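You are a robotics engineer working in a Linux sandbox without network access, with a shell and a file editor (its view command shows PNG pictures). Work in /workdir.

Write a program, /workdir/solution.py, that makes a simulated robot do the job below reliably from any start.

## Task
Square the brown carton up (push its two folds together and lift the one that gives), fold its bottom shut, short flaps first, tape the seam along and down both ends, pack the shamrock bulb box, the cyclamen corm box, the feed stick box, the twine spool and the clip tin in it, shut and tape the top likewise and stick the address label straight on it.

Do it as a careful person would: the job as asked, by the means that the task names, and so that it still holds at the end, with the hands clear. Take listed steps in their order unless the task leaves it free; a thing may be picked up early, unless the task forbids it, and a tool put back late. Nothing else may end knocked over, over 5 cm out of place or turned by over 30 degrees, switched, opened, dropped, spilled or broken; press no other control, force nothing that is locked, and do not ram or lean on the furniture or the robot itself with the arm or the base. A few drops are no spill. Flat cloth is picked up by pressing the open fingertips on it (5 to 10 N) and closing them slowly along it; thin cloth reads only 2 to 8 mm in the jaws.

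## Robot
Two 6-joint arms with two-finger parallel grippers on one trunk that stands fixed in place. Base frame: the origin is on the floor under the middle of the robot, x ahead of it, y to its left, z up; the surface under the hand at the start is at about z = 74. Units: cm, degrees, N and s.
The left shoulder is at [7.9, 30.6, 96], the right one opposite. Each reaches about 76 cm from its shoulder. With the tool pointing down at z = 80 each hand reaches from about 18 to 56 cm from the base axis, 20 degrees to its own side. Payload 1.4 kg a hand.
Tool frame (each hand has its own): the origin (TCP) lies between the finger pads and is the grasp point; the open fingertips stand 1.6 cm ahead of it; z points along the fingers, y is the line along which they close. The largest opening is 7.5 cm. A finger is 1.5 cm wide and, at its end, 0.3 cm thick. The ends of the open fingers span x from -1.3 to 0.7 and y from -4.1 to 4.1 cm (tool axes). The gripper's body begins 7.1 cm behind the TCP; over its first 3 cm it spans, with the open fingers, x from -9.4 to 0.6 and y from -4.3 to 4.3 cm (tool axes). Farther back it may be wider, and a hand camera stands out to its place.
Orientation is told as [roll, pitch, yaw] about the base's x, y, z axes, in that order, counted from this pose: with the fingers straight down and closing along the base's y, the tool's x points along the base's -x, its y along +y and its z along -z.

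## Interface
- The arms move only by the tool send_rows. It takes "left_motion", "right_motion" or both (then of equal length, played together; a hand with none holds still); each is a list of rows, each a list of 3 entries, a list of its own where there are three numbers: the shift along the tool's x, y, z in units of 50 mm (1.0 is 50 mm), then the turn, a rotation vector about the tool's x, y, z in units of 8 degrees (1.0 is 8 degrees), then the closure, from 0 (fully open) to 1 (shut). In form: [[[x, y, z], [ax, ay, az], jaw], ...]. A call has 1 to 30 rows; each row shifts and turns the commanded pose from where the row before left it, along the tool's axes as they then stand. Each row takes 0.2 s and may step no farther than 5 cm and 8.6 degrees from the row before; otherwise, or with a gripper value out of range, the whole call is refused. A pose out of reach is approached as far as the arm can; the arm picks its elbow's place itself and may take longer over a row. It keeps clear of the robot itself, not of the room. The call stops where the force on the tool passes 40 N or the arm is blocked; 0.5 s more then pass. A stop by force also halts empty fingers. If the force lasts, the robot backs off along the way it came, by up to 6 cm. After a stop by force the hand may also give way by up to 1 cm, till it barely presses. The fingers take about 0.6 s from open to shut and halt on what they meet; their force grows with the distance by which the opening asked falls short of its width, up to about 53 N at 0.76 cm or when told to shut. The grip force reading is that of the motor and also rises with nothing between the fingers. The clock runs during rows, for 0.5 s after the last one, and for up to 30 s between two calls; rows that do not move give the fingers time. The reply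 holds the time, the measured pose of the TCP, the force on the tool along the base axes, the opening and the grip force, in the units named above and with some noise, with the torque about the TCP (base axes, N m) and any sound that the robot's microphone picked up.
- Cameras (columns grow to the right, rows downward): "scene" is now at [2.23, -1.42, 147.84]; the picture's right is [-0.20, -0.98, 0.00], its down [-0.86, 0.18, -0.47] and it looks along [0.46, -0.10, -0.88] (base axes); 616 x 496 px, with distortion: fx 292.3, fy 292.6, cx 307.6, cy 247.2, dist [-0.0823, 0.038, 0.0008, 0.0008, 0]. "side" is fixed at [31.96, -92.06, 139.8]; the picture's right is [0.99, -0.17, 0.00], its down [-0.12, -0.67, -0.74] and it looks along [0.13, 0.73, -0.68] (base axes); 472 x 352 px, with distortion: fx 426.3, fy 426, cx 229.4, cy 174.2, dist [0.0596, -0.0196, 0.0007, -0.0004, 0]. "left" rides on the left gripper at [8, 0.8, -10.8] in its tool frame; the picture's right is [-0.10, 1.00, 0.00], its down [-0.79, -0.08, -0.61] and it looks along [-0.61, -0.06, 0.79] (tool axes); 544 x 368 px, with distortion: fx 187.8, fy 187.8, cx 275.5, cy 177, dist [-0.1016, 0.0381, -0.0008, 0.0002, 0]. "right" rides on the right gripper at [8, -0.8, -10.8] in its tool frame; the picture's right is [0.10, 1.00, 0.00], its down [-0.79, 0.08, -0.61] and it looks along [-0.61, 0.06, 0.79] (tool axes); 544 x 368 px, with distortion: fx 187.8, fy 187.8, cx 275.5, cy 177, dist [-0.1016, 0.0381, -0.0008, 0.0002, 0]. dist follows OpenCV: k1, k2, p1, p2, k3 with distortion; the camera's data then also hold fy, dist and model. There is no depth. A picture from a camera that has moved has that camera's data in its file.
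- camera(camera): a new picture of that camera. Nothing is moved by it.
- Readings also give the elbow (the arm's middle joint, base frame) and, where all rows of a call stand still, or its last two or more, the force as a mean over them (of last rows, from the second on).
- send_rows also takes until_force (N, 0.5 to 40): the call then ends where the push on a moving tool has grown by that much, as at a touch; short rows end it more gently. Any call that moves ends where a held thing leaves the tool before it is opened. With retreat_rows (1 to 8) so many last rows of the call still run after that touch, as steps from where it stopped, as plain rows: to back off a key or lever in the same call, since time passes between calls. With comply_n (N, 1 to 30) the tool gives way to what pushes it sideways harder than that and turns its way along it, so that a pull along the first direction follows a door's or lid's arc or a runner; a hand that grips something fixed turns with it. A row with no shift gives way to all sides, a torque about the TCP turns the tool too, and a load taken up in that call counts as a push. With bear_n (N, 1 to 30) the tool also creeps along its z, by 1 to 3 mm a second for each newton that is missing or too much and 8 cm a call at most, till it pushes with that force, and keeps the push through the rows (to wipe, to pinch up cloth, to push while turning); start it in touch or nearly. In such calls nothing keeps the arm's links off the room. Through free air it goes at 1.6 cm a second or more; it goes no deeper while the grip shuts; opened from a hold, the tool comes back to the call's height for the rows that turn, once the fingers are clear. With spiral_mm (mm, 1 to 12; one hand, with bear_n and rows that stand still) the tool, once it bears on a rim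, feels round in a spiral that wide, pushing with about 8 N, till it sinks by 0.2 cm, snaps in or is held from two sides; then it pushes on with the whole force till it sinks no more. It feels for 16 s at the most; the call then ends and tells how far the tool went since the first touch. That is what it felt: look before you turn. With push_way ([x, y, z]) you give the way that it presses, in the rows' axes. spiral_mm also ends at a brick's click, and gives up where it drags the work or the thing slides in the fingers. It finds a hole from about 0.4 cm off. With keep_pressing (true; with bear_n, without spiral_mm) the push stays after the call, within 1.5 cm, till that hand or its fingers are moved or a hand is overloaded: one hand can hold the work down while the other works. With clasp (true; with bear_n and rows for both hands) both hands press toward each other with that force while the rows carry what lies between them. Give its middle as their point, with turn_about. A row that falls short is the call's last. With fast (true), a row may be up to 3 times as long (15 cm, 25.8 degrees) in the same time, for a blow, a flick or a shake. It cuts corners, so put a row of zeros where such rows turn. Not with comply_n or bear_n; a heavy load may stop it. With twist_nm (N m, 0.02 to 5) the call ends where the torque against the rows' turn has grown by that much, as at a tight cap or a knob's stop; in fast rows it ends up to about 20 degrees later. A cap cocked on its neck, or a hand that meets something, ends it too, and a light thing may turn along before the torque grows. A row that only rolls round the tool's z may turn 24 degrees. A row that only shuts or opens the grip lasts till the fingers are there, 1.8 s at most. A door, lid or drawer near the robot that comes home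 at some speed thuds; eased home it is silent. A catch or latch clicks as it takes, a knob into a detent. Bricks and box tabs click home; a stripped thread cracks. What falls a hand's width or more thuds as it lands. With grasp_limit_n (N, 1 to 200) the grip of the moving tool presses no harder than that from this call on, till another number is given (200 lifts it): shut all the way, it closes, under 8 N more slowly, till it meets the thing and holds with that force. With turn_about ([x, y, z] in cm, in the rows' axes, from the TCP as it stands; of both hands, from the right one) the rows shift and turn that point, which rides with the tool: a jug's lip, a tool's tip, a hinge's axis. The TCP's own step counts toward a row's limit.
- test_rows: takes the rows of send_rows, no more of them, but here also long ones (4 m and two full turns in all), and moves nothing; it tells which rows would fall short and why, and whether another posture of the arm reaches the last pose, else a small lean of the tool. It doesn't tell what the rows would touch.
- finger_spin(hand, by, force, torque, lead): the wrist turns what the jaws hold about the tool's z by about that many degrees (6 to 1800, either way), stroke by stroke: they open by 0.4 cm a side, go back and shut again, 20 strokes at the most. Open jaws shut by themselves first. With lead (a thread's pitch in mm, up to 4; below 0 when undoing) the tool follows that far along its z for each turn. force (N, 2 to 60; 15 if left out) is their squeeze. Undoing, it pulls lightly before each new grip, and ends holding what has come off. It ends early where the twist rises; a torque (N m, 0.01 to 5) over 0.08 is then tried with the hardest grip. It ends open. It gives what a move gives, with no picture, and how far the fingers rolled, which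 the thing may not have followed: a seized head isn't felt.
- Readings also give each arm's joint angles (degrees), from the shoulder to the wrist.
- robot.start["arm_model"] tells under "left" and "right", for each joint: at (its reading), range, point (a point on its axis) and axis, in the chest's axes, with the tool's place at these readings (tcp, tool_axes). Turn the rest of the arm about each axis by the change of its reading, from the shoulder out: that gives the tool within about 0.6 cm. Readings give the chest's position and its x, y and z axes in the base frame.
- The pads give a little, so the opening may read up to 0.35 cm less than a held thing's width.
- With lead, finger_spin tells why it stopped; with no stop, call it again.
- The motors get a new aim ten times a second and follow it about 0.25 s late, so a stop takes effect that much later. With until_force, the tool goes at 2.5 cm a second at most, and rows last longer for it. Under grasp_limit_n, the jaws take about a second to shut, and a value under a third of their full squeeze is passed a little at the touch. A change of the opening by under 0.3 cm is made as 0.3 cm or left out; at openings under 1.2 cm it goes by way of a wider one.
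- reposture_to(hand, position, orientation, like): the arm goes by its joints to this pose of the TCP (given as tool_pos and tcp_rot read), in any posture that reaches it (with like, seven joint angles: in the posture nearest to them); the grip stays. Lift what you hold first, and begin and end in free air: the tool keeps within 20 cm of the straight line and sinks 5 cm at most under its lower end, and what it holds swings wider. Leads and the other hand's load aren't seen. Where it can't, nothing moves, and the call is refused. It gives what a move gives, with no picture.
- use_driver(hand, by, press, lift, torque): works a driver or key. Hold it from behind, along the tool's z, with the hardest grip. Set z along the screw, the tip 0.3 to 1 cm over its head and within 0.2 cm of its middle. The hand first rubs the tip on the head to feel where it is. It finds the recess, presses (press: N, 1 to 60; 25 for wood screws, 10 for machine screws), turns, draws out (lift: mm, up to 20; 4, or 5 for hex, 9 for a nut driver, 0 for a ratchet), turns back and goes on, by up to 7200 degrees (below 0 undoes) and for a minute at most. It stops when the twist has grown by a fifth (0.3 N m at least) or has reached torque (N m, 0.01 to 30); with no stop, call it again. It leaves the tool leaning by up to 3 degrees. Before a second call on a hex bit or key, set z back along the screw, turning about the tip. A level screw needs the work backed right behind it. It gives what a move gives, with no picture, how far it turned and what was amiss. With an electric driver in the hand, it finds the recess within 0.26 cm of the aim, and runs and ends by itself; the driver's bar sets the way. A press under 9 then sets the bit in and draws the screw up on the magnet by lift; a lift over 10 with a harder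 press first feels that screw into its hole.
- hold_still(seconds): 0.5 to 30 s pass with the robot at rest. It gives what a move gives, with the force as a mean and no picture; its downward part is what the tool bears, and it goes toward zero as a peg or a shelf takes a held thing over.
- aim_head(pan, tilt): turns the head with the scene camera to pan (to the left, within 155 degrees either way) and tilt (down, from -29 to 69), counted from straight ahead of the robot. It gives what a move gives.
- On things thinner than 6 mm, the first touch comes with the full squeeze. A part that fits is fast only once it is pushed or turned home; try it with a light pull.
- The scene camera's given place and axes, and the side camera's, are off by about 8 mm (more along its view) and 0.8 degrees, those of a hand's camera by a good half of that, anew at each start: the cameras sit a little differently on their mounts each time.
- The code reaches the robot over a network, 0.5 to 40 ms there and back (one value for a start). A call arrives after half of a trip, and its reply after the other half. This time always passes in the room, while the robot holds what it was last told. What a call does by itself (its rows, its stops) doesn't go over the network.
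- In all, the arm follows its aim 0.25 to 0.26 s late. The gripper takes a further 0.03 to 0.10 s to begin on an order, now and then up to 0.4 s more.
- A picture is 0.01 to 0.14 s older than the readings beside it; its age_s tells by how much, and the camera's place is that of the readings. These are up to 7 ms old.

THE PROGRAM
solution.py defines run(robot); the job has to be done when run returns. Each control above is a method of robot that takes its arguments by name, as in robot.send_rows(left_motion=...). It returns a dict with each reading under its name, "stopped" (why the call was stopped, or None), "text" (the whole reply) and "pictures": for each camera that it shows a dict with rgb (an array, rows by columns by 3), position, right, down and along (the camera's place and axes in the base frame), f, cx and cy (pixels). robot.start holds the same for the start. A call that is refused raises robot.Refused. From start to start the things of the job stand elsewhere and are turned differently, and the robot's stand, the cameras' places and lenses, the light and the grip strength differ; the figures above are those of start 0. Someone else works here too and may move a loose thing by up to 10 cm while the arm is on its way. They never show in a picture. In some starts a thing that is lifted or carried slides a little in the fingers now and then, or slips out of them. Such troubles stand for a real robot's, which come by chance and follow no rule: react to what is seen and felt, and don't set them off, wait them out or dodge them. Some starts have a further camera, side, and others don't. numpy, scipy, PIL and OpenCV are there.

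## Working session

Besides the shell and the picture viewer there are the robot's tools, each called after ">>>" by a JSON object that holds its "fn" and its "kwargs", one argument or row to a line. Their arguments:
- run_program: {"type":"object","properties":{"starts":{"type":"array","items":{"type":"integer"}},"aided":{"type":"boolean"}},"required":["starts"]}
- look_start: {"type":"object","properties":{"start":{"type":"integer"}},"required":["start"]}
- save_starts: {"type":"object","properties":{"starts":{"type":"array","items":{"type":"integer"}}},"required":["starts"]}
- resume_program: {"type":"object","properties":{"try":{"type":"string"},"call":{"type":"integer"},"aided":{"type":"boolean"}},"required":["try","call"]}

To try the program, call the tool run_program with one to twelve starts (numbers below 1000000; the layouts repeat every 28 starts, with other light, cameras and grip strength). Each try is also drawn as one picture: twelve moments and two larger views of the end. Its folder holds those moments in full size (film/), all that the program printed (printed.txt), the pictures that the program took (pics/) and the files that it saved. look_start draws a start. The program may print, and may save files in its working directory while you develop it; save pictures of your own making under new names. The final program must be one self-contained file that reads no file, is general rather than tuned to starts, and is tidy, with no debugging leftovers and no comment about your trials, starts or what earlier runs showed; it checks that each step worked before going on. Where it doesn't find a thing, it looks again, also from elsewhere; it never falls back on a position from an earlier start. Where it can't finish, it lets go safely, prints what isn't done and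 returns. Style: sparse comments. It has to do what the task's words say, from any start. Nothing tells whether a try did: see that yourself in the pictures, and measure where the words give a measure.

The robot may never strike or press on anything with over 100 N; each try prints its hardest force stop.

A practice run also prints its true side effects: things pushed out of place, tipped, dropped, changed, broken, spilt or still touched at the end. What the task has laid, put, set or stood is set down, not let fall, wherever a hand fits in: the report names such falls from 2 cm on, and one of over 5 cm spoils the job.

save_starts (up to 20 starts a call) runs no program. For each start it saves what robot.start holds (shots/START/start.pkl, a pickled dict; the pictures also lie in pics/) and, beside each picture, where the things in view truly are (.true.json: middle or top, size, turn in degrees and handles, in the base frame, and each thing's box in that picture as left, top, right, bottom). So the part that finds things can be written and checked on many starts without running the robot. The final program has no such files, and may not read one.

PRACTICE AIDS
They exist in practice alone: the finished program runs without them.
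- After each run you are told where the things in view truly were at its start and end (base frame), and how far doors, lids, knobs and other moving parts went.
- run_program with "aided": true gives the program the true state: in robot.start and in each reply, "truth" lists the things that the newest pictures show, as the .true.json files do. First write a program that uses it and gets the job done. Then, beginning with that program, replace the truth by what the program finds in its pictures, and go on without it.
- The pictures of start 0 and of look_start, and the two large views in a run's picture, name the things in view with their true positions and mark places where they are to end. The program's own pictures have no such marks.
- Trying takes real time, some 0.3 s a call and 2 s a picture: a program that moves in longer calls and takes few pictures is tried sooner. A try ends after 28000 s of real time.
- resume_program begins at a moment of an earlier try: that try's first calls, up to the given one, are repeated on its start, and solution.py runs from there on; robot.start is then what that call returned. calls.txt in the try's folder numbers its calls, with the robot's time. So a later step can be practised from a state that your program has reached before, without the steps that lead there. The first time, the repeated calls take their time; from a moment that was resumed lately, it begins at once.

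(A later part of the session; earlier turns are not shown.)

```bash
cd /workdir; ls; ls src exp tools; wc -l src/*.py
```

```text
__pycache__
exp
pics
runs
shots
solution.py
src
start0
tools
v
exp:
e1.py
e10.py
e2.py
e3.py
e4.py
e5.py
e6.py
e7.py
e8.py
e9.py
e9b.py

src:
a_kin.py
b_rig.py
c_shape.py

tools:
cal.py
dbg.py
devcal.py
drawlay.py
grip.py
gunsearch.py
last.sh
layouts.py
ls_starts.py
mk.sh
mont.py
reach.py
sc.sh
tables.py
vis.py
  105 src/a_kin.py
  172 src/b_rig.py
   43 src/c_shape.py
  320 total
```

```bash
cd /workdir; cat src/a_kin.py src/b_rig.py src/c_shape.py; cat tools/mk.sh tools/last.sh tools/sc.sh
```

```text
import numpy as np
import cv2
from scipy.optimize import least_squares
from scipy.spatial.transform import Rotation

HANDS = ("left", "right")
X, Y, Z = np.eye(3)
DOWN = np.diag([-1.0, 1.0, -1.0])


def vec(*a):
    return np.array(a, float)


def unit(v):
    v = np.asarray(v, float)
    return v / np.linalg.norm(v)


def turn(axis, degrees):
    return Rotation.from_rotvec(unit(axis) * np.radians(degrees)).as_matrix()


def rpy(roll, pitch, yaw):
    return Rotation.from_euler("xyz", [roll, pitch, yaw], degrees=True).as_matrix() @ DOWN


def to_rpy(R):
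    return Rotation.from_matrix(R @ DOWN).as_euler("xyz", degrees=True)


def rotvec(R):
    return np.degrees(Rotation.from_matrix(R).as_rotvec())


def from_rotvec(v):
    return Rotation.from_rotvec(np.radians(v)).as_matrix()


def aim(z, x):
    """Tool axes with the fingers along z and the camera's side toward x."""
    z = unit(z)
    x = unit(np.asarray(x, float) - z * np.dot(x, z))
    return np.column_stack([x, np.cross(z, x), z])


def wrap(a, period=360.0):
    return (a + period / 2) % period - period / 2


# Arm: base yaw, three parallel pitch joints, a side bend and a roll.
UPPER, FORE, FORE_BEND, WRIST, HAND, HAND_SIDE = 26.4, 25.22, 13.76, 7.4, 16.65, 4.42
LIMITS = np.array([[-148, 173], [-88, 118], [2, 175], [-88, 88], [-88, 88], [-118, 118]], float)


def shoulder(hand):
    return vec(6, 30 if hand == "left" else -30, 96)


def solve_arm(hand, p, R):
    """Joint angles, their least margin to a limit (degrees) and the elbow and wrist places."""
    w = p - R @ vec(HAND_SIDE, 0, HAND) - shoulder(hand)
    q1 = np.arctan2(w[1], w[0])
    u, n = vec(np.cos(q1), np.sin(q1), 0), vec(-np.sin(q1), np.cos(q1), 0)
    z = R[:, 2]
    pitch = np.arctan2(z @ u, z[2]) % (2 * np.pi)
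    q5 = np.arcsin(np.clip(z @ n, -1, 1))
    x0 = u * np.cos(pitch) - Z * np.sin(pitch)
    q6 = np.arctan2(R[:, 0] @ np.cross(z, x0), R[:, 0] @ x0)
    r, h = w @ u - WRIST * np.sin(pitch) - 2.0, w[2] - WRIST * np.cos(pitch)
    d = np.hypot(r, h)
    c = (d * d - UPPER**2 - FORE**2) / (2 * UPPER * FORE)
    bend = np.arccos(np.clip(c, -1, 1))
    q2 = np.arctan2(r, h) - np.arctan2(FORE * np.sin(bend), UPPER + FORE * np.cos(bend))
    q = np.degrees([q1, q2, bend, 0, q5, q6])
    q[2] += FORE_BEND
    q[3] = wrap(np.degrees(pitch) - q[1] - q[2])
    low, high = q - LIMITS[:, 0], LIMITS[:, 1] - q
    low[0] = high[0] = 140 - abs(q[0])
    low[2] = np.degrees(bend) - 10 if c < 1 else -10 - 100 * (c - 1)
    elbow = shoulder(hand) + u * (2 + UPPER * np.sin(q2)) + Z * UPPER * np.cos(q2)
    return q, min(low.min(), high.min()), elbow, shoulder(hand) + u * (r + 2) + Z * h


def margin(hand, p, R):
    return solve_arm(hand, np.asarray(p, float), R)[1]


def chain(hand, q):
    """Points on the joint axes, the axes, and the tool's pose."""
    q = np.radians(q)
    u, n = vec(np.cos(q[0]), np.sin(q[0]), 0), vec(-np.sin(q[0]), np.cos(q[0]), 0)
    pitch = q[1] + q[2] + q[3]
    upper, fore, wrist = (u * np.sin(a) + Z * np.cos(a) for a in (q[1], q[1] + q[2] - np.radians(FORE_BEND), pitch))
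    points = shoulder(hand) + np.cumsum([0 * u, 2 * u, UPPER * upper, FORE * fore, WRIST * wrist, 0 * u], 0)
    x0 = u * np.cos(pitch) - Z * np.sin(pitch)
    z = wrist * np.cos(q[4]) + n * np.sin(q[4])
    y0 = n * np.cos(q[4]) - wrist * np.sin(q[4])
    x, y = x0 * np.cos(q[5]) + y0 * np.sin(q[5]), y0 * np.cos(q[5]) - x0 * np.sin(q[5])
    return points, np.array([Z, n, n, n, -x0, z]), points[4] + HAND_SIDE * x + HAND * z, np.column_stack([x, y, z])


def joint_torques(hand, q, point, force):
    points, axes, _, _ = chain(hand, q)
    return (np.cross(point - points, force) * axes).sum(1) / 100


class Failed(Exception):
    pass


class Camera:
    def __init__(self, data):
        self.rgb = np.ascontiguousarray(data["rgb"])
        self.pos = np.array(data["position"], float)
        axes = np.column_stack([data["right"], data["down"], data["along"]])
        self.R = Rotation.from_matrix(axes).as_matrix()
        self.K = np.array([[data["f"], 0, data["cx"]], [0, data.get("fy", data["f"]), data["cy"]], [0, 0, 1]])
        self.dist = np.array(data.get("dist", np.zeros(5)), float)

    def project(self, points):
        c = (np.asarray(points, float) - self.pos) @ self.R
        depth = np.maximum(c[..., 2], 1e-3)
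        x, y = np.clip(c[..., 0] / depth, -4, 4), np.clip(c[..., 1] / depth, -4, 4)
        k1, k2, p1, p2, k3 = self.dist
        r2 = x * x + y * y
        k = 1 + r2 * (k1 + r2 * (k2 + r2 * k3))
        u = x * k + 2 * p1 * x * y + p2 * (r2 + 2 * x * x)
        v = y * k + p1 * (r2 + 2 * y * y) + 2 * p2 * x * y
        return np.stack([u * self.K[0, 0] + self.K[0, 2], v * self.K[1, 1] + self.K[1, 2]], -1)

    def rays(self, pixels):
        px = np.asarray(pixels, float)
        stop = (cv2.TERM_CRITERIA_COUNT, 20, 0)
        xy = cv2.undistortPointsIter(px.reshape(-1, 1, 2), self.K, self.dist, None, None, stop).reshape(px.shape)
        return np.concatenate([xy, np.ones(px.shape[:-1] + (1,))], -1) @ self.R.T

    def on_plane(self, pixels, point, normal=Z):
        if np.ndim(point) == 0:
            point = Z * point
        d = self.rays(pixels)
        return self.pos + d * (((point - self.pos) @ normal) / (d @ normal))[..., None]


GIVE = np.degrees(1 / vec(80, 80, 80, 10, 10, 10))


class Arm:
    """One arm's errors (joint zeros, base shift, camera mount) and the load that bends it."""

    def __init__(self, hand):
        self.hand = hand
        self.errors = np.zeros(15)
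        self.loads = {}

    def true_pose(self, p, R, errors=None):
        errors = self.errors if errors is None else errors
        _, _, p, R = chain(self.hand, solve_arm(self.hand, p, R)[0] + errors[:6])
        return p + errors[6:9], R

    def joints(self, p, R):
        return solve_arm(self.hand, p - self.errors[6:9], R)[0]

    def command(self, p, R, push):
        """The pose to ask for so that the tool comes to p, R, pushing with (force, point in the tool)."""
        q = self.joints(p, R)
        torque = np.zeros(6)
        for force, point in list(self.loads.values()) + [(-push[0], push[1])]:
            torque += joint_torques(self.hand, q, p - self.errors[6:9] + R @ point, force)
        return chain(self.hand, q - self.errors[:6] - GIVE * torque)[2:]


NO_PUSH = (np.zeros(3), np.zeros(3))


class Rig:
    """Turns way points in true coordinates into rows."""

    def __init__(self, robot):
        self.robot = robot
        self.last = robot.start
        self.arms = {h: Arm(h) for h in HANDS}
        self.head_error = np.zeros(6)
        self.cmd = {h: self.reading(h) for h in HANDS}
        self.goal = {}
        for h in HANDS:
            self.sync(h, 0.0)

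    def sync(self, hand, jaw=None):
        self.goal[hand] = [*self.pose(hand), self.goal[hand][2] if jaw is None else jaw, NO_PUSH]

    def reading(self, hand):
        return np.array(self.last[hand + "_tool_pos"], float), rpy(*self.last[hand + "_tcp_rot"])

    def pose(self, hand):
        return self.arms[hand].true_pose(*self.reading(hand))

    def opening(self, hand):
        return self.last[hand + "_opening"]

    def force(self, hand):
        return np.array(self.last.get(hand + "_mean force", self.last[hand + "_ft_force"]), float)

    def look(self, name):
        cam = Camera(self.robot.camera(camera=name)["pictures"][name])
        cam.name, cam.given = name, (cam.pos, cam.R)
        cam.reading = self.reading(name) if name in HANDS else None
        return self.place(cam)

    def place(self, cam, errors=None):
        pos, R = cam.given
        if cam.name in HANDS:
            errors = self.arms[cam.name].errors if errors is None else errors
            p0, R0 = cam.reading
            p1, R1 = self.arms[cam.name].true_pose(p0, R0, errors)
            cam.pos = p1 + R1 @ (R0.T @ (pos - p0) + errors[12:])
            cam.R = R1 @ from_rotvec(errors[9:12]) @ R0.T @ R
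        elif cam.name == "scene":
            errors = self.head_error if errors is None else errors
            cam.pos, cam.R = pos + R @ errors[3:], R @ from_rotvec(errors[:3])
        return cam

    def wait(self, seconds):
        self.last = self.robot.hold_still(seconds=seconds)

    def head(self, pan, tilt):
        self.last = self.robot.aim_head(pan=float(pan), tilt=float(tilt))

    def follow(self, paths, step=3.0, spin=7.0, **options):
        """paths: for each hand a list of (position, axes, jaw, push); None keeps the value before."""
        now = {h: self.goal[h] for h in paths}
        tracks = {h: [] for h in paths}
        for i in range(max(map(len, paths.values()))):
            goal, count = {}, 1
            for h, path in paths.items():
                given = (tuple(path[i]) if i < len(path) else ()) + (None,) * 4
                goal[h] = [now[h][k] if given[k] is None else given[k] for k in range(4)]
                far = np.linalg.norm(goal[h][0] - now[h][0]) / step
                round_ = np.linalg.norm(rotvec(now[h][1].T @ goal[h][1])) / spin
                count = max(count, int(np.ceil(max(far, round_) - 1e-6)))
            for h in paths:
                (p0, R0, _, f0), (p1, R1, jaw, f1) = now[h], goal[h]
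                twist = rotvec(R0.T @ R1)
                for s in np.arange(1, count + 1) / count:
                    push = (f0[0] + (f1[0] - f0[0]) * s, f1[1] if f1[0].any() else f0[1])
                    tracks[h].append([p0 + (p1 - p0) * s, R0 @ from_rotvec(twist * s), jaw, push])
                now[h] = goal[h]
        return self.play(tracks, options)

    def play(self, tracks, options):
        rows = {h: [] for h in tracks}
        at = {h: self.cmd[h] for h in tracks}
        for i in range(len(next(iter(tracks.values())))):
            to = {h: self.arms[h].command(t[i][0], t[i][1], t[i][3]) for h, t in tracks.items()}
            twist = {h: rotvec(at[h][1].T @ to[h][1]) for h in tracks}
            count = int(max(max(np.linalg.norm(to[h][0] - at[h][0]) / 4.9, np.linalg.norm(twist[h]) / 8.4) for h in tracks)) + 1
            for h in tracks:
                shift = (to[h][0] - at[h][0]) / count
                for k in range(count):
                    R = at[h][1] @ from_rotvec(twist[h] * k / count)
                    rows[h].append([(R.T @ shift / 5).tolist(), (twist[h] / count / 8).tolist(), float(tracks[h][i][2])])
            at = to
        total = len(next(iter(rows.values())))
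        chunk = int(np.ceil(total / np.ceil(total / 30)))
        for i in range(0, total, chunk):
            self.last = self.robot.send_rows(**{h + "_motion": r[i:i + chunk] for h, r in rows.items()}, **options)
            if self.last["stopped"] or "out of reach" in self.last["text"]:
                for h in tracks:
                    self.cmd[h] = self.reading(h)
                    self.sync(h, rows[h][i:i + chunk][-1][2])
                return False
        for h in tracks:
            self.cmd[h], self.goal[h] = at[h], tracks[h][-1]
        return True

    def move(self, hand, p=None, R=None, jaw=None, push=None, **options):
        return self.follow({hand: [(p, R, jaw, push)]}, **options)


def edge_points(corners, closed=False, step=1.0):
    corners = np.array(list(corners) + [corners[0]] * closed, float)
    return np.vstack([np.linspace(a, b, int(np.linalg.norm(b - a) / step) + 2) for a, b in zip(corners, corners[1:])])


def hand_points(opening):
    """Points on the fingers, and on the rest of the hand, in the tool's frame."""
    fingers, body = [], []
    for side in (-1, 1):
        for inner in (0, 1):
            outline = [(0.7, 2.8, -6), (0.7, 2.8, -4.7), (0.7, 0.3, 1.6), (-0.6, 0.3, 1.6), (-3, 1.2, -1.2), (-6.5, 2.4, -4), (-9.4, 2.8, -5.3)]
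            fingers.append(edge_points([(x, side * (opening / 2 + y * (1 - inner)), z) for x, y, z in outline], True))
    for z in (-6, -8.4):
        body.append(edge_points([(0.6, 4.5, z), (-9.4, 4.5, z), (-9.4, -4.5, z), (0.6, -4.5, z)], True, 1.5))
    ring = np.radians(np.arange(0, 360, 45))
    for z in (-10.5, -13, -16, -19):
        body.append(np.column_stack([2.9 * np.cos(ring) - HAND_SIDE, 2.9 * np.sin(ring), z + 0 * ring]))
    body.append(edge_points([(-1.5, 0, -12.2), (8, 0, -12.2)]))
    for y in (-1.9, 1.9):
        body.append([(7.3, y, -12), (8.9, y, -10.4), (10.5, y, -12), (8.9, y, -13.6)])
    return np.vstack(fingers), np.vstack(body)


def arm_balls(hand, p, R):
    """Middles and radii of balls that cover the arm from the elbow to the wrist."""
    points, axes = chain(hand, solve_arm(hand, p, R)[0])[:2]
    middles = np.vstack([np.linspace(points[1], points[2], 5), np.linspace(points[2], points[3], 7)[1:], points[4], points[4] + axes[4] * 4.5])
    return middles, vec(4.5, 4.5, 4.5, 4.5, 5, 4, 3.5, 3.5, 3.5, 3.5, 4, 3.3, 3.3)


class Box:
    def __init__(self, middle, axes, size, name=""):
        self.middle, self.axes, self.half, self.name = np.array(middle, float), axes, np.array(size, float) / 2, name

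    def distance(self, points):
        d = np.abs((points - self.middle) @ self.axes) - self.half
        return np.linalg.norm(np.maximum(d, 0), axis=-1) + np.minimum(d.max(-1), 0)

    def corners(self):
        signs = np.array([(i, j, k) for i in (-1, 1) for j in (-1, 1) for k in (-1, 1)])
        return self.middle + (signs * self.half) @ self.axes.T
#!/bin/bash
# usage: mk.sh experiment.py [run_dir call]  -> solution.py = src/* + dbg + experiment (+ replay)
cd /workdir
cat src/*.py tools/devcal.py tools/dbg.py $1 > solution.py
SRC=None; N=0
if [ -n "$2" ]; then SRC="'$(ls -d /workdir/runs/$2*)'"; N=$3; fi
cat >> solution.py <<X

_run = run
def run(robot):
    try: _run(Proxy(robot, $SRC, $N))
    except Exception: print(_tb.format_exc())
X
python3 -m py_compile solution.py
#!/bin/bash
cd /workdir; d=$(ls -d runs/* | tail -1); echo $d; awk '/======== live/{n=NR} {a[NR]=$0} END{for(i=n+1;i<=NR;i++)print a[i]}' $d/log.txt | sed 's/C [a-z]*-[BT]=-\?0\(; \|$\)//g; s/C inside@[^;]*;//; s/C back wall=[0-9]*;\?//'
#!/bin/bash
# sc.sh cols scale crop [cam] [last n]
cd /workdir; R=$(ls -d runs/* | tail -1)/pics; python3 tools/mont.py v/a.png $1 $2 crop=$3 $(ls $R/*${4:-scene}.png | grep -v /000_ | tail -${5:-99})
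```

```bash
cd /workdir; cat tools/dbg.py tools/devcal.py; cat exp/e10.py; cat exp/e9.py; cat tools/gunsearch.py; ls runs | tail -5
```

```text
# ---- debugging helpers (development only)
import time as _time
np.set_printoptions(precision=2, suppress=True, linewidth=200)
_SKIP = ("_tool_pos","_tcp_rot","_ft_force","_torque","_opening","_gripper_force","_joint angles","_elbow","chest ","head pan","clock","joints allow","mean force","stops so far")
def extra(r):
    return " | ".join(l for l in r["text"].split("\n") if not any(s in l for s in _SKIP))
def show(rig, tag, hands=HANDS):
    r = rig.last
    for h in hands:
        p, R = rig.pose(h)
        print(f"#{Proxy.me.n} {tag} {h[0]} p{p.round(1)} e{(p-rig.goal[h][0]).round(1)} rpy{to_rpy(R).round(0)} er{rotvec(R@rig.goal[h][1].T).round(1)} F{rig.force(h).round(1)} m{margin(h,*rig.reading(h)):.0f} o{rig.opening(h)}")
    e = extra(r)
    if e or r["stopped"]: print("     >>", r["stopped"], e[:400])
def truth(rig, key="carton", full=False):
    out=[]
    for t in Proxy.me.newest.get("truth", []):
        if key in t["name"]:
            n=t["name"].replace("brown carton","C")
            if full: print("   ", t)
            elif "now" in t: out.append(f"{n.replace(' bottom flap','-B').replace(' top flap','-T')}={t['now']:.0f}")
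            else: out.append(f"{n}@{t.get('centre',t.get('top'))} y{t.get('yaw')} t{t.get('tilt')}")
    if out: print("     T:", "; ".join(out))
import builtins as _b
_log = open("log.txt", "w")
def print(*a, **k):
    _b.print(*a, **k, file=_log); _log.flush()
import pickle as _pk, traceback as _tb
class Proxy:
    """Records replies; on a resume, hands the recorded ones back first."""
    def __init__(self, robot, source=None, upto=0):
        self.robot, self.n, self.old, self.upto = robot, 0, [], upto
        self.out = open("rec.pkl", "wb")
        if source:
            with open(source + "/rec.pkl", "rb") as f:
                for _ in range(upto + 1): self.old.append(_pk.load(f))
            self.Refused = robot.Refused if robot else Exception
            self.start = self.unpack(self.old[0][2]); _pk.dump(self.old[0], self.out)
        else:
            self.Refused = robot.Refused
            self.start = robot.start; _pk.dump(("start", {}, self.pack(robot.start)), self.out)
        Proxy.me = self; self.newest = self.start
    def pack(self, r):
        r = dict(r); r["pictures"] = {k: dict(v, rgb=cv2.imencode(".png", np.ascontiguousarray(v["rgb"]))[1]) for k, v in r.get("pictures", {}).items()}
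        return r
    def unpack(self, r):
        r = dict(r); r["pictures"] = {k: dict(v, rgb=cv2.imdecode(v["rgb"], 1)) for k, v in r["pictures"].items()}
        return r
    def __getattr__(self, name):
        def call(**k):
            if self.n < self.upto:
                self.n += 1
                rec = self.old[self.n]
                if rec[0] != name: raise RuntimeError(f"replay differs at {self.n}: {rec[0]} vs {name}")
                for key in k:
                    if key.endswith("motion"):
                        a, b = ([r[0] + r[1] + [r[2]] for r in d.get(key, [])] for d in (k, rec[1]))
                        if np.shape(a) != np.shape(b) or np.abs(np.sum(a, 0) - np.sum(b, 0)).max() > 0.03: print("!! replay rows differ at", self.n)
                _pk.dump(rec, self.out)
                if self.n == self.upto: print("======== live from", self.n)
                self.newest = self.unpack(rec[2]); return self.newest
            if self.robot is None: raise SystemExit("end of record")
            r = getattr(self.robot, name)(**k)
            self.n += 1
            _pk.dump((name, k, self.pack(r)), self.out); self.out.flush()
            self.newest = r
            return r
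        return call

def devcal(rig,start):
    for h in HANDS: rig.arms[h].errors=np.array(DEVCAL[f"{start}{h}"]); rig.sync(h)
def T(name):
    for t in Proxy.me.newest.get("truth", []):
        if t["name"]==name: return t
DEVCAL={'0left': [0.74, -0.14, -0.08, 0.13, -1.18, 4.66, -0.1, -0.38, -0.66, 0.1, -0.16, 0.04, 0.49, 0.04, -0.48], '0right': [-0.24, -0.09, -0.05, 3.21, 1.09, 4.21, 1.4, -0.38, -0.34, -0.04, -0.31, 0.0, 0.4, 0.1, -0.29], '4left': [-1.22, -0.39, 0.07, 1.1, 3.86, -0.97, 0.28, -0.12, -0.31, -0.18, -0.82, -0.04, -0.33, 0.07, -0.45], '4right': [-0.16, -0.09, -0.21, -0.3, 0.35, 1.21, -0.42, -0.2, -0.02, -0.04, -0.39, -0.05, 0.31, 0.21, -0.36], '12left': [-0.15, 0.29, 0.38, 1.8, 0.25, -2.92, 0.84, 0.2, -0.23, 0.31, -0.22, 0.02, -0.13, -0.16, 0.46], '12right': [-0.46, 0.0, -0.1, -2.02, 1.99, -1.82, -0.99, -0.22, 0.06, -0.08, -0.42, 0.06, 0.33, -0.37, -0.92]}
def run(robot):
    rig=Rig(robot); devcal(rig,4)
    rig.head(0,55)
    for R,p in((aim(vec(.3,1,.1),vec(-1,0,-.6)),vec(27,6,116)),(aim(vec(.3,1,.1),vec(.6,0,-1)),vec(27,6,114)),):
        print(margin('right',p,R))
        for jaw in(1,0):
            rig.move('right',p,R,jaw); rig.move('right',p,R,jaw); rig.wait(1); show(rig,'x',['right']); rig.look('scene')
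def run(robot):
    rig=Rig(robot); devcal(rig,4)
    t=T('brown carton inside'); a=np.radians(t['yaw']); ex=vec(np.cos(a),np.sin(a),0); ey=np.cross(Z,ex); o=vec(*t['top'][:2],74)+ey*4.5
    def pics(): rig.look('scene'); truth(rig)
    rig.head(-10,52)
    RL=aim(ex*.3-Z+ey*.3,-ey-ex*.3); RR=aim(-ex*.8-Z+ey*.1,-ey)
    TIP=vec(0,0,1.6); LOW=TIP
    def P(s,t,z,R,pt=TIP): return o+ex*s+ey*t+Z*z-R@pt
    def arc(a,r=17): return P(12+r*np.cos(np.radians(a)),-2,.3+r*np.sin(np.radians(a)),RR,LOW)
    rig.follow({'left':[(P(-13.5,-2,12,RL),RL,1)],'right':[(P(30.5,-2,12,RR,LOW),RR,1)]})
    rig.follow({'left':[(P(-13.2,-2,-.3,RL),)],'right':[(P(30.5,-2,.6,RR,LOW),)]},step=2);show(rig,'down')
    rig.follow({'left':[(P(-12,-2,-.3,RL),)],'right':[(P(29,-2,.7,RR,LOW),)]},step=.5);show(rig,'in')
    for F in(8,16):
        rig.follow({'left':[(None,None,None,((ex-Z*.4)*F,TIP))]*3,'right':[(None,None,None,(-ex*F,LOW))]*3})
    show(rig,f'F{F}');pics()
    for seq in(((8,16),(14,15),(25,12)),((35,10),(45,10),(55,10),(65,10))):
        U=lambda a: ex*np.cos(np.radians(a))+Z*np.sin(np.radians(a))
        rig.follow({'left':[(None,None,None,((ex*U(a)@ex*ex if 0 else ex*(U(a)@ex)-Z*.4)*F,TIP)) for a,F in seq],'right':[(arc(a),RR,1,(-U(a)*F,LOW)) for a,F in seq]},step=.6);show(rig,f'a{seq[-1]}');pics()
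    R2=aim(-Z+ey*1.6+ex*.3,-ex)
    def pics(): rig.look('scene'); truth(rig)
    rig.follow({'left':[(P(-14,-3,1,RL),RL,1,NO_PUSH),(P(-18,-12,10,RL),),(P(-17,-18,8,R2),R2),(P(-5,-18,4,R2),),(P(-5,-11,2,R2),)],'right':[(None,None,None,NO_PUSH)]})
    rig.follow({'left':[(P(-5,-11,.3,R2),),(None,None,None,(-Z*12,TIP)),()]},step=.6);show(rig,'pin');pics()
    for a in(70,80,90):
        rig.follow({'right':[(arc(a),RR,1,(-U(a)*6,LOW))]},step=.6);show(rig,f'a{a}',['right']);pics()
    rig.follow({'right':[(arc(97.5),RR,1,(-Z*10,LOW))]},step=.6);show(rig,f'sq',['right']);pics()
    R3=aim(-Z+ey*1.6+ex*.2,-ex)
    def fl(a,r=6.5): return P(-5,-5.9-r*np.cos(np.radians(a))-.4*np.sin(np.radians(a)),17.6-r*np.sin(np.radians(a))+.4*np.cos(np.radians(a)),R3)
    R4=aim(-Z+ey*.8+ex*.2,-ex)
    rig.follow({'left':[(P(-16,-18,10,R3),R3,1,NO_PUSH),(P(-16,-18,22,R4),R4),(P(-5,-13,22,R4),R4),(fl(-20),R3)]});show(rig,'over',['left'])
    for top in(60,90,120):
        rig.follow({'left':[(fl(a),) for a in range(0,top+1,15)]},step=1);show(rig,f'f{top}',['left']);pics()
        rig.follow({'left':[(fl(a),) for a in range(top,-16,-15)]},step=2);pics()
    rig.wait(20);pics()
exec(open('tools/vis.py').read())
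ROLLER=vec(14.15,-5.05,0)
def gun_pose(T,th,roller):
    a=np.radians(th); gx=-Z*np.cos(a)+T*np.sin(a); gz=np.cross(Z,T); G=np.column_stack([gx,np.cross(gz,gx),gz])
    return roller-G@ROLLER,G
def tool(g,G,psi,gx=-6.4): return g+G@vec(gx,-1.65,0),G@turn(Y,-psi)@rpy(0,0,180)
def path(H): return [(-13.55,H-4,12),(-13,H+1,0),(0,H+1.2,-25),(13,H+1,-45),(13.55,H-4,-55),(14,H-4,-25)]
def score(hand,c,az,psi,H):
    T=turn(Z,az)@X; ms=[]; ws=[]
    for u,z,th in path(H):
        p,R=tool(*gun_pose(T,th,vec(*c,z)+T*u),psi); q,m,el,w=solve_arm(hand,p,R)
        B,r=arm_balls(hand,p,R); B,r=B[7:],r[7:]
        mast=(np.hypot(B[:,0],B[:,1])-r-7).min(); sh=(np.linalg.norm(B-shoulder(hand),axis=1)-r-7).min()
        ms.append(min(m,mast*4,sh*4)); ws.append(p-R@vec(4.42,0,16.65))
    return min(ms),np.round(ms),np.round(ws)
if __name__=='__main__':
  for hand in HANDS:
    for c in((33,-8),(33,-24),(40,0),(40,-12),(40,-24),(48,-5),(48,-15),(48,-25)):
        print(hand,c,end=': ')
        for psi in(-30,-10,15,35):
            ok=[(az,min(score(hand,c,az,psi,H)[0] for H in(92.7,84.8))) for az in range(0,360,10)]
            good=[a for a,m in ok if m>8]; b=max(ok,key=lambda t:t[1])
            print(f"psi{psi} az {good[0] if good else '-'}..{good[-1] if good else '-'} best {b[0]}:{b[1]:.0f}",end=' | ')
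        print()
019_start4
020_start4
021_start4
022_start4
023_start4
```

View /workdir/start0/pics/000_scene.png

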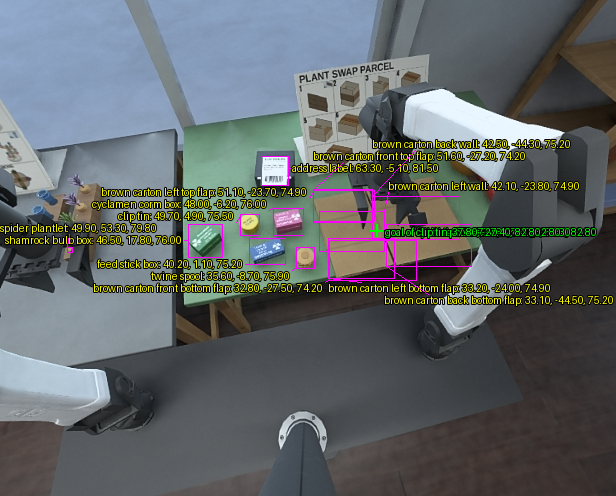

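```bash
cd /workdir; ls v | head -80; ls runs; cat tools/vis.py; cat exp/e4.py exp/e5.py | head -80
```

```text
a.png
b.png
lay.png
m0.png
m1.png
right.png
scene.png
side.png
003_start0
004_start0
005_start0
006_start0
007_start0
008_start0
009_start0
009_start12
009_start4
010_start4
011_start4
012_start4
013_start4
014_start4
015_start4
016_start4
017_start4
018_start4
019_start4
020_start4
021_start4
022_start4
023_start4
import json,sys,glob,pickle
import numpy as np, cv2
from PIL import Image, ImageDraw
for _f in sorted(glob.glob('/workdir/src/*.py')): exec(open(_f).read())
np.set_printoptions(precision=2,suppress=True,linewidth=200)
def load(f):
    d=json.load(open(f[:-4]+'.json')); d['rgb']=np.array(Image.open(f).convert('RGB')); return Camera(d)
def tri(obs):
    A=np.zeros((3,3));b=np.zeros(3)
    for c,px in obs:
        d=unit(c.rays(np.array(px,float))); M=np.eye(3)-np.outer(d,d); A+=M;b+=M@c.pos
    p=np.linalg.solve(A,b)
    return p,[np.round(c.project(p)-px,1) for c,px in obs]
def ortho(c,o,ex,ey,w,h,res=0.1):
    u,v=np.meshgrid(np.arange(0,w,res),np.arange(0,h,res))
    px=c.project(o+u[...,None]*ex+v[...,None]*ey).astype(np.float32)
    return cv2.remap(c.rgb,px[...,0],px[...,1],cv2.INTER_CUBIC)
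def records(run):
    out=[]
    with open(glob.glob(f'/workdir/runs/{run}*')[0]+'/rec.pkl','rb') as f:
        while True:
            try: out.append(pickle.load(f))
            except EOFError: break
    return out
def cam_of(rec,name=None):
    P=rec[2]['pictures']; d=dict(P[name] if name else list(P.values())[0]); d['rgb']=cv2.imdecode(d['rgb'],1); return Camera(d)
def thing(rec,name):
    for t in rec[2].get('truth',[]):
        if t['name']==name: return t
def pose_of(rec,h): return np.array(rec[2][h+'_tool_pos']),rpy(*rec[2][h+'_tcp_rot'])
def run(robot):
    rig=Rig(robot)
    h='right'
    def go(p,R,pic=False,jaw=None,h='right',**k):
        m=margin(h,p,R)
        rig.move(h,vec(*p),R,jaw,**k); show(rig,f'go m{m:.0f}',[h])
        if pic: rig.look(h); truth(rig,'gun',True)
    R=rpy(0,-45,-7)
    go((45,-55,90),R)
    go((47,-72,86),R,True)
    go((50,-72.6,77.0),R,True,step=1.5)
    go((50,-72.6,77.0),R,True,1)
    go((46,-68,86),R,step=1.5)
    go((35,-45,95),R)
    go((33,-35,115),rpy(0,-95,0))
    go((25.5,-22,136),rpy(-95,-18,134),step=2)
    rig.head(0,12); rig.look('scene'); truth(rig,'gun',True)
    for a in (-25,25):
        rig.move(h,R=turn(vec(0,1,.5),a)@rpy(-95,-18,134)); show(rig,'t',[h]); rig.look('scene')
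def run(robot):
    rig=Rig(robot)
    T={t['name']:t for t in robot.start['truth']}
    t=T['brown carton inside']; a=np.radians(t['yaw']); ex=vec(np.cos(a),np.sin(a),0); ey=np.cross(Z,ex)
    mid=vec(*t['top'][:2],75)+ey*4.5+ex*8.5
    rng=np.random.default_rng(1)
    def ok(h,p,R):
        p0,R0=rig.cmd[h]; tw=rotvec(R0.T@R)
        for s in np.linspace(0.1,1,10):
            pp,RR=p0+(p-p0)*s,R0@from_rotvec(tw*s)
            if margin(h,pp,RR)<9 or (pp+RR@vec(8,0,-11))[2]<86 or (pp+RR@vec(-9,0,-8))[2]<86: return False
        return True
    for h,n in(('right',30),('left',22)):
        if h=='right': rig.move('left',vec(25,45,96),rpy(0,0,0),1)
        else: rig.move('right',vec(20,-58,96),rpy(0,0,-45),1)
        rig.head(0,52); rig.look('scene')
        k=0
        while k<n:
            p=vec(rng.uniform(22,52),rng.uniform(-55,0) if h=='right' else rng.uniform(-15,35),rng.uniform(84,110))
            R=rpy(rng.uniform(-45,45),rng.uniform(-50,25),rng.uniform(-100,100))
            c=p+R@vec(8,0,-10.8); d=R.T@unit((mid if h=='right' else mid+vec(0,15,0))-c)
            if d[2]<0.8 or abs(d[0])>0.35 or not ok(h,p,R): continue
            rig.move(h,p,R,1,step=4.5,spin=8.3); rig.wait(0.5); rig.look(h); k+=1
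```

View /workdir/start0/pics/000_side.png

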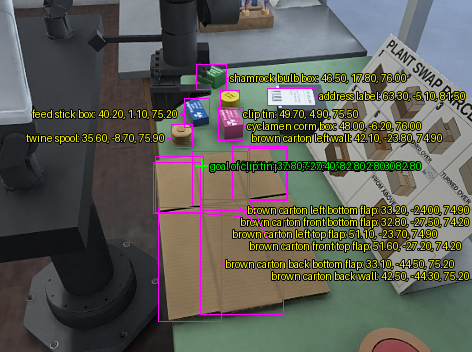

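```bash
cd /workdir; ls runs/008_start0/pics runs/007_start0/pics; python3 tools/mont.py v/a.png 3 0.8 $(ls runs/008_start0/pics/*.png | grep -v /000_ | head -6); cat tools/mont.py; cat tools/layouts.py
```

```text
runs/007_start0/pics:
000_left.json
000_left.png
000_right.json
000_right.png
000_scene.json
000_scene.png
000_side.json
000_side.png
003_right.json
003_right.png
006_right.json
006_right.png
008_right.json
008_right.png
013_right.json
013_right.png
016_left.json
016_left.png
018_left.json
018_left.png
019_scene.json
019_scene.png
020_side.json
020_side.png

runs/008_start0/pics:
017_scene.json
017_scene.png
019_scene.json
019_scene.png
021_scene.json
021_scene.png
import sys,glob
from PIL import Image, ImageDraw
# mont.py out cols scale [crop=l,t,r,b] files...
out,cols,scale=sys.argv[1],int(sys.argv[2]),float(sys.argv[3]); fs=sys.argv[4:]; crop=None
ims=[]
for f in fs:
    if f.startswith('crop='):
        crop=tuple(map(int,f[5:].split(','))) if f[5:] else None; continue
    im=Image.open(f).convert('RGB')
    if crop: im=im.crop(crop)
    im=im.resize((int(im.width*scale),int(im.height*scale)),Image.LANCZOS)
    ImageDraw.Draw(im).text((3,3),f.split('/')[-1][:-4],fill=(255,255,0)); ims.append(im)
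w=max(i.width for i in ims);h=max(i.height for i in ims)
W=Image.new('RGB',(w*min(cols,len(ims)),h*((len(ims)+cols-1)//cols)))
for k,i in enumerate(ims): W.paste(i,((k%cols)*w,(k//cols)*h))
W.save(out)
import json,glob,numpy as np
def layout(n):
    d={}
    for f in sorted(glob.glob(f'/workdir/shots/{n}/pics/*.true.json')):
        j=json.load(open(f))
        for t in (j if isinstance(j,list) else j.get('things',j)):
            d.setdefault(t['name'],t)
    return d
```

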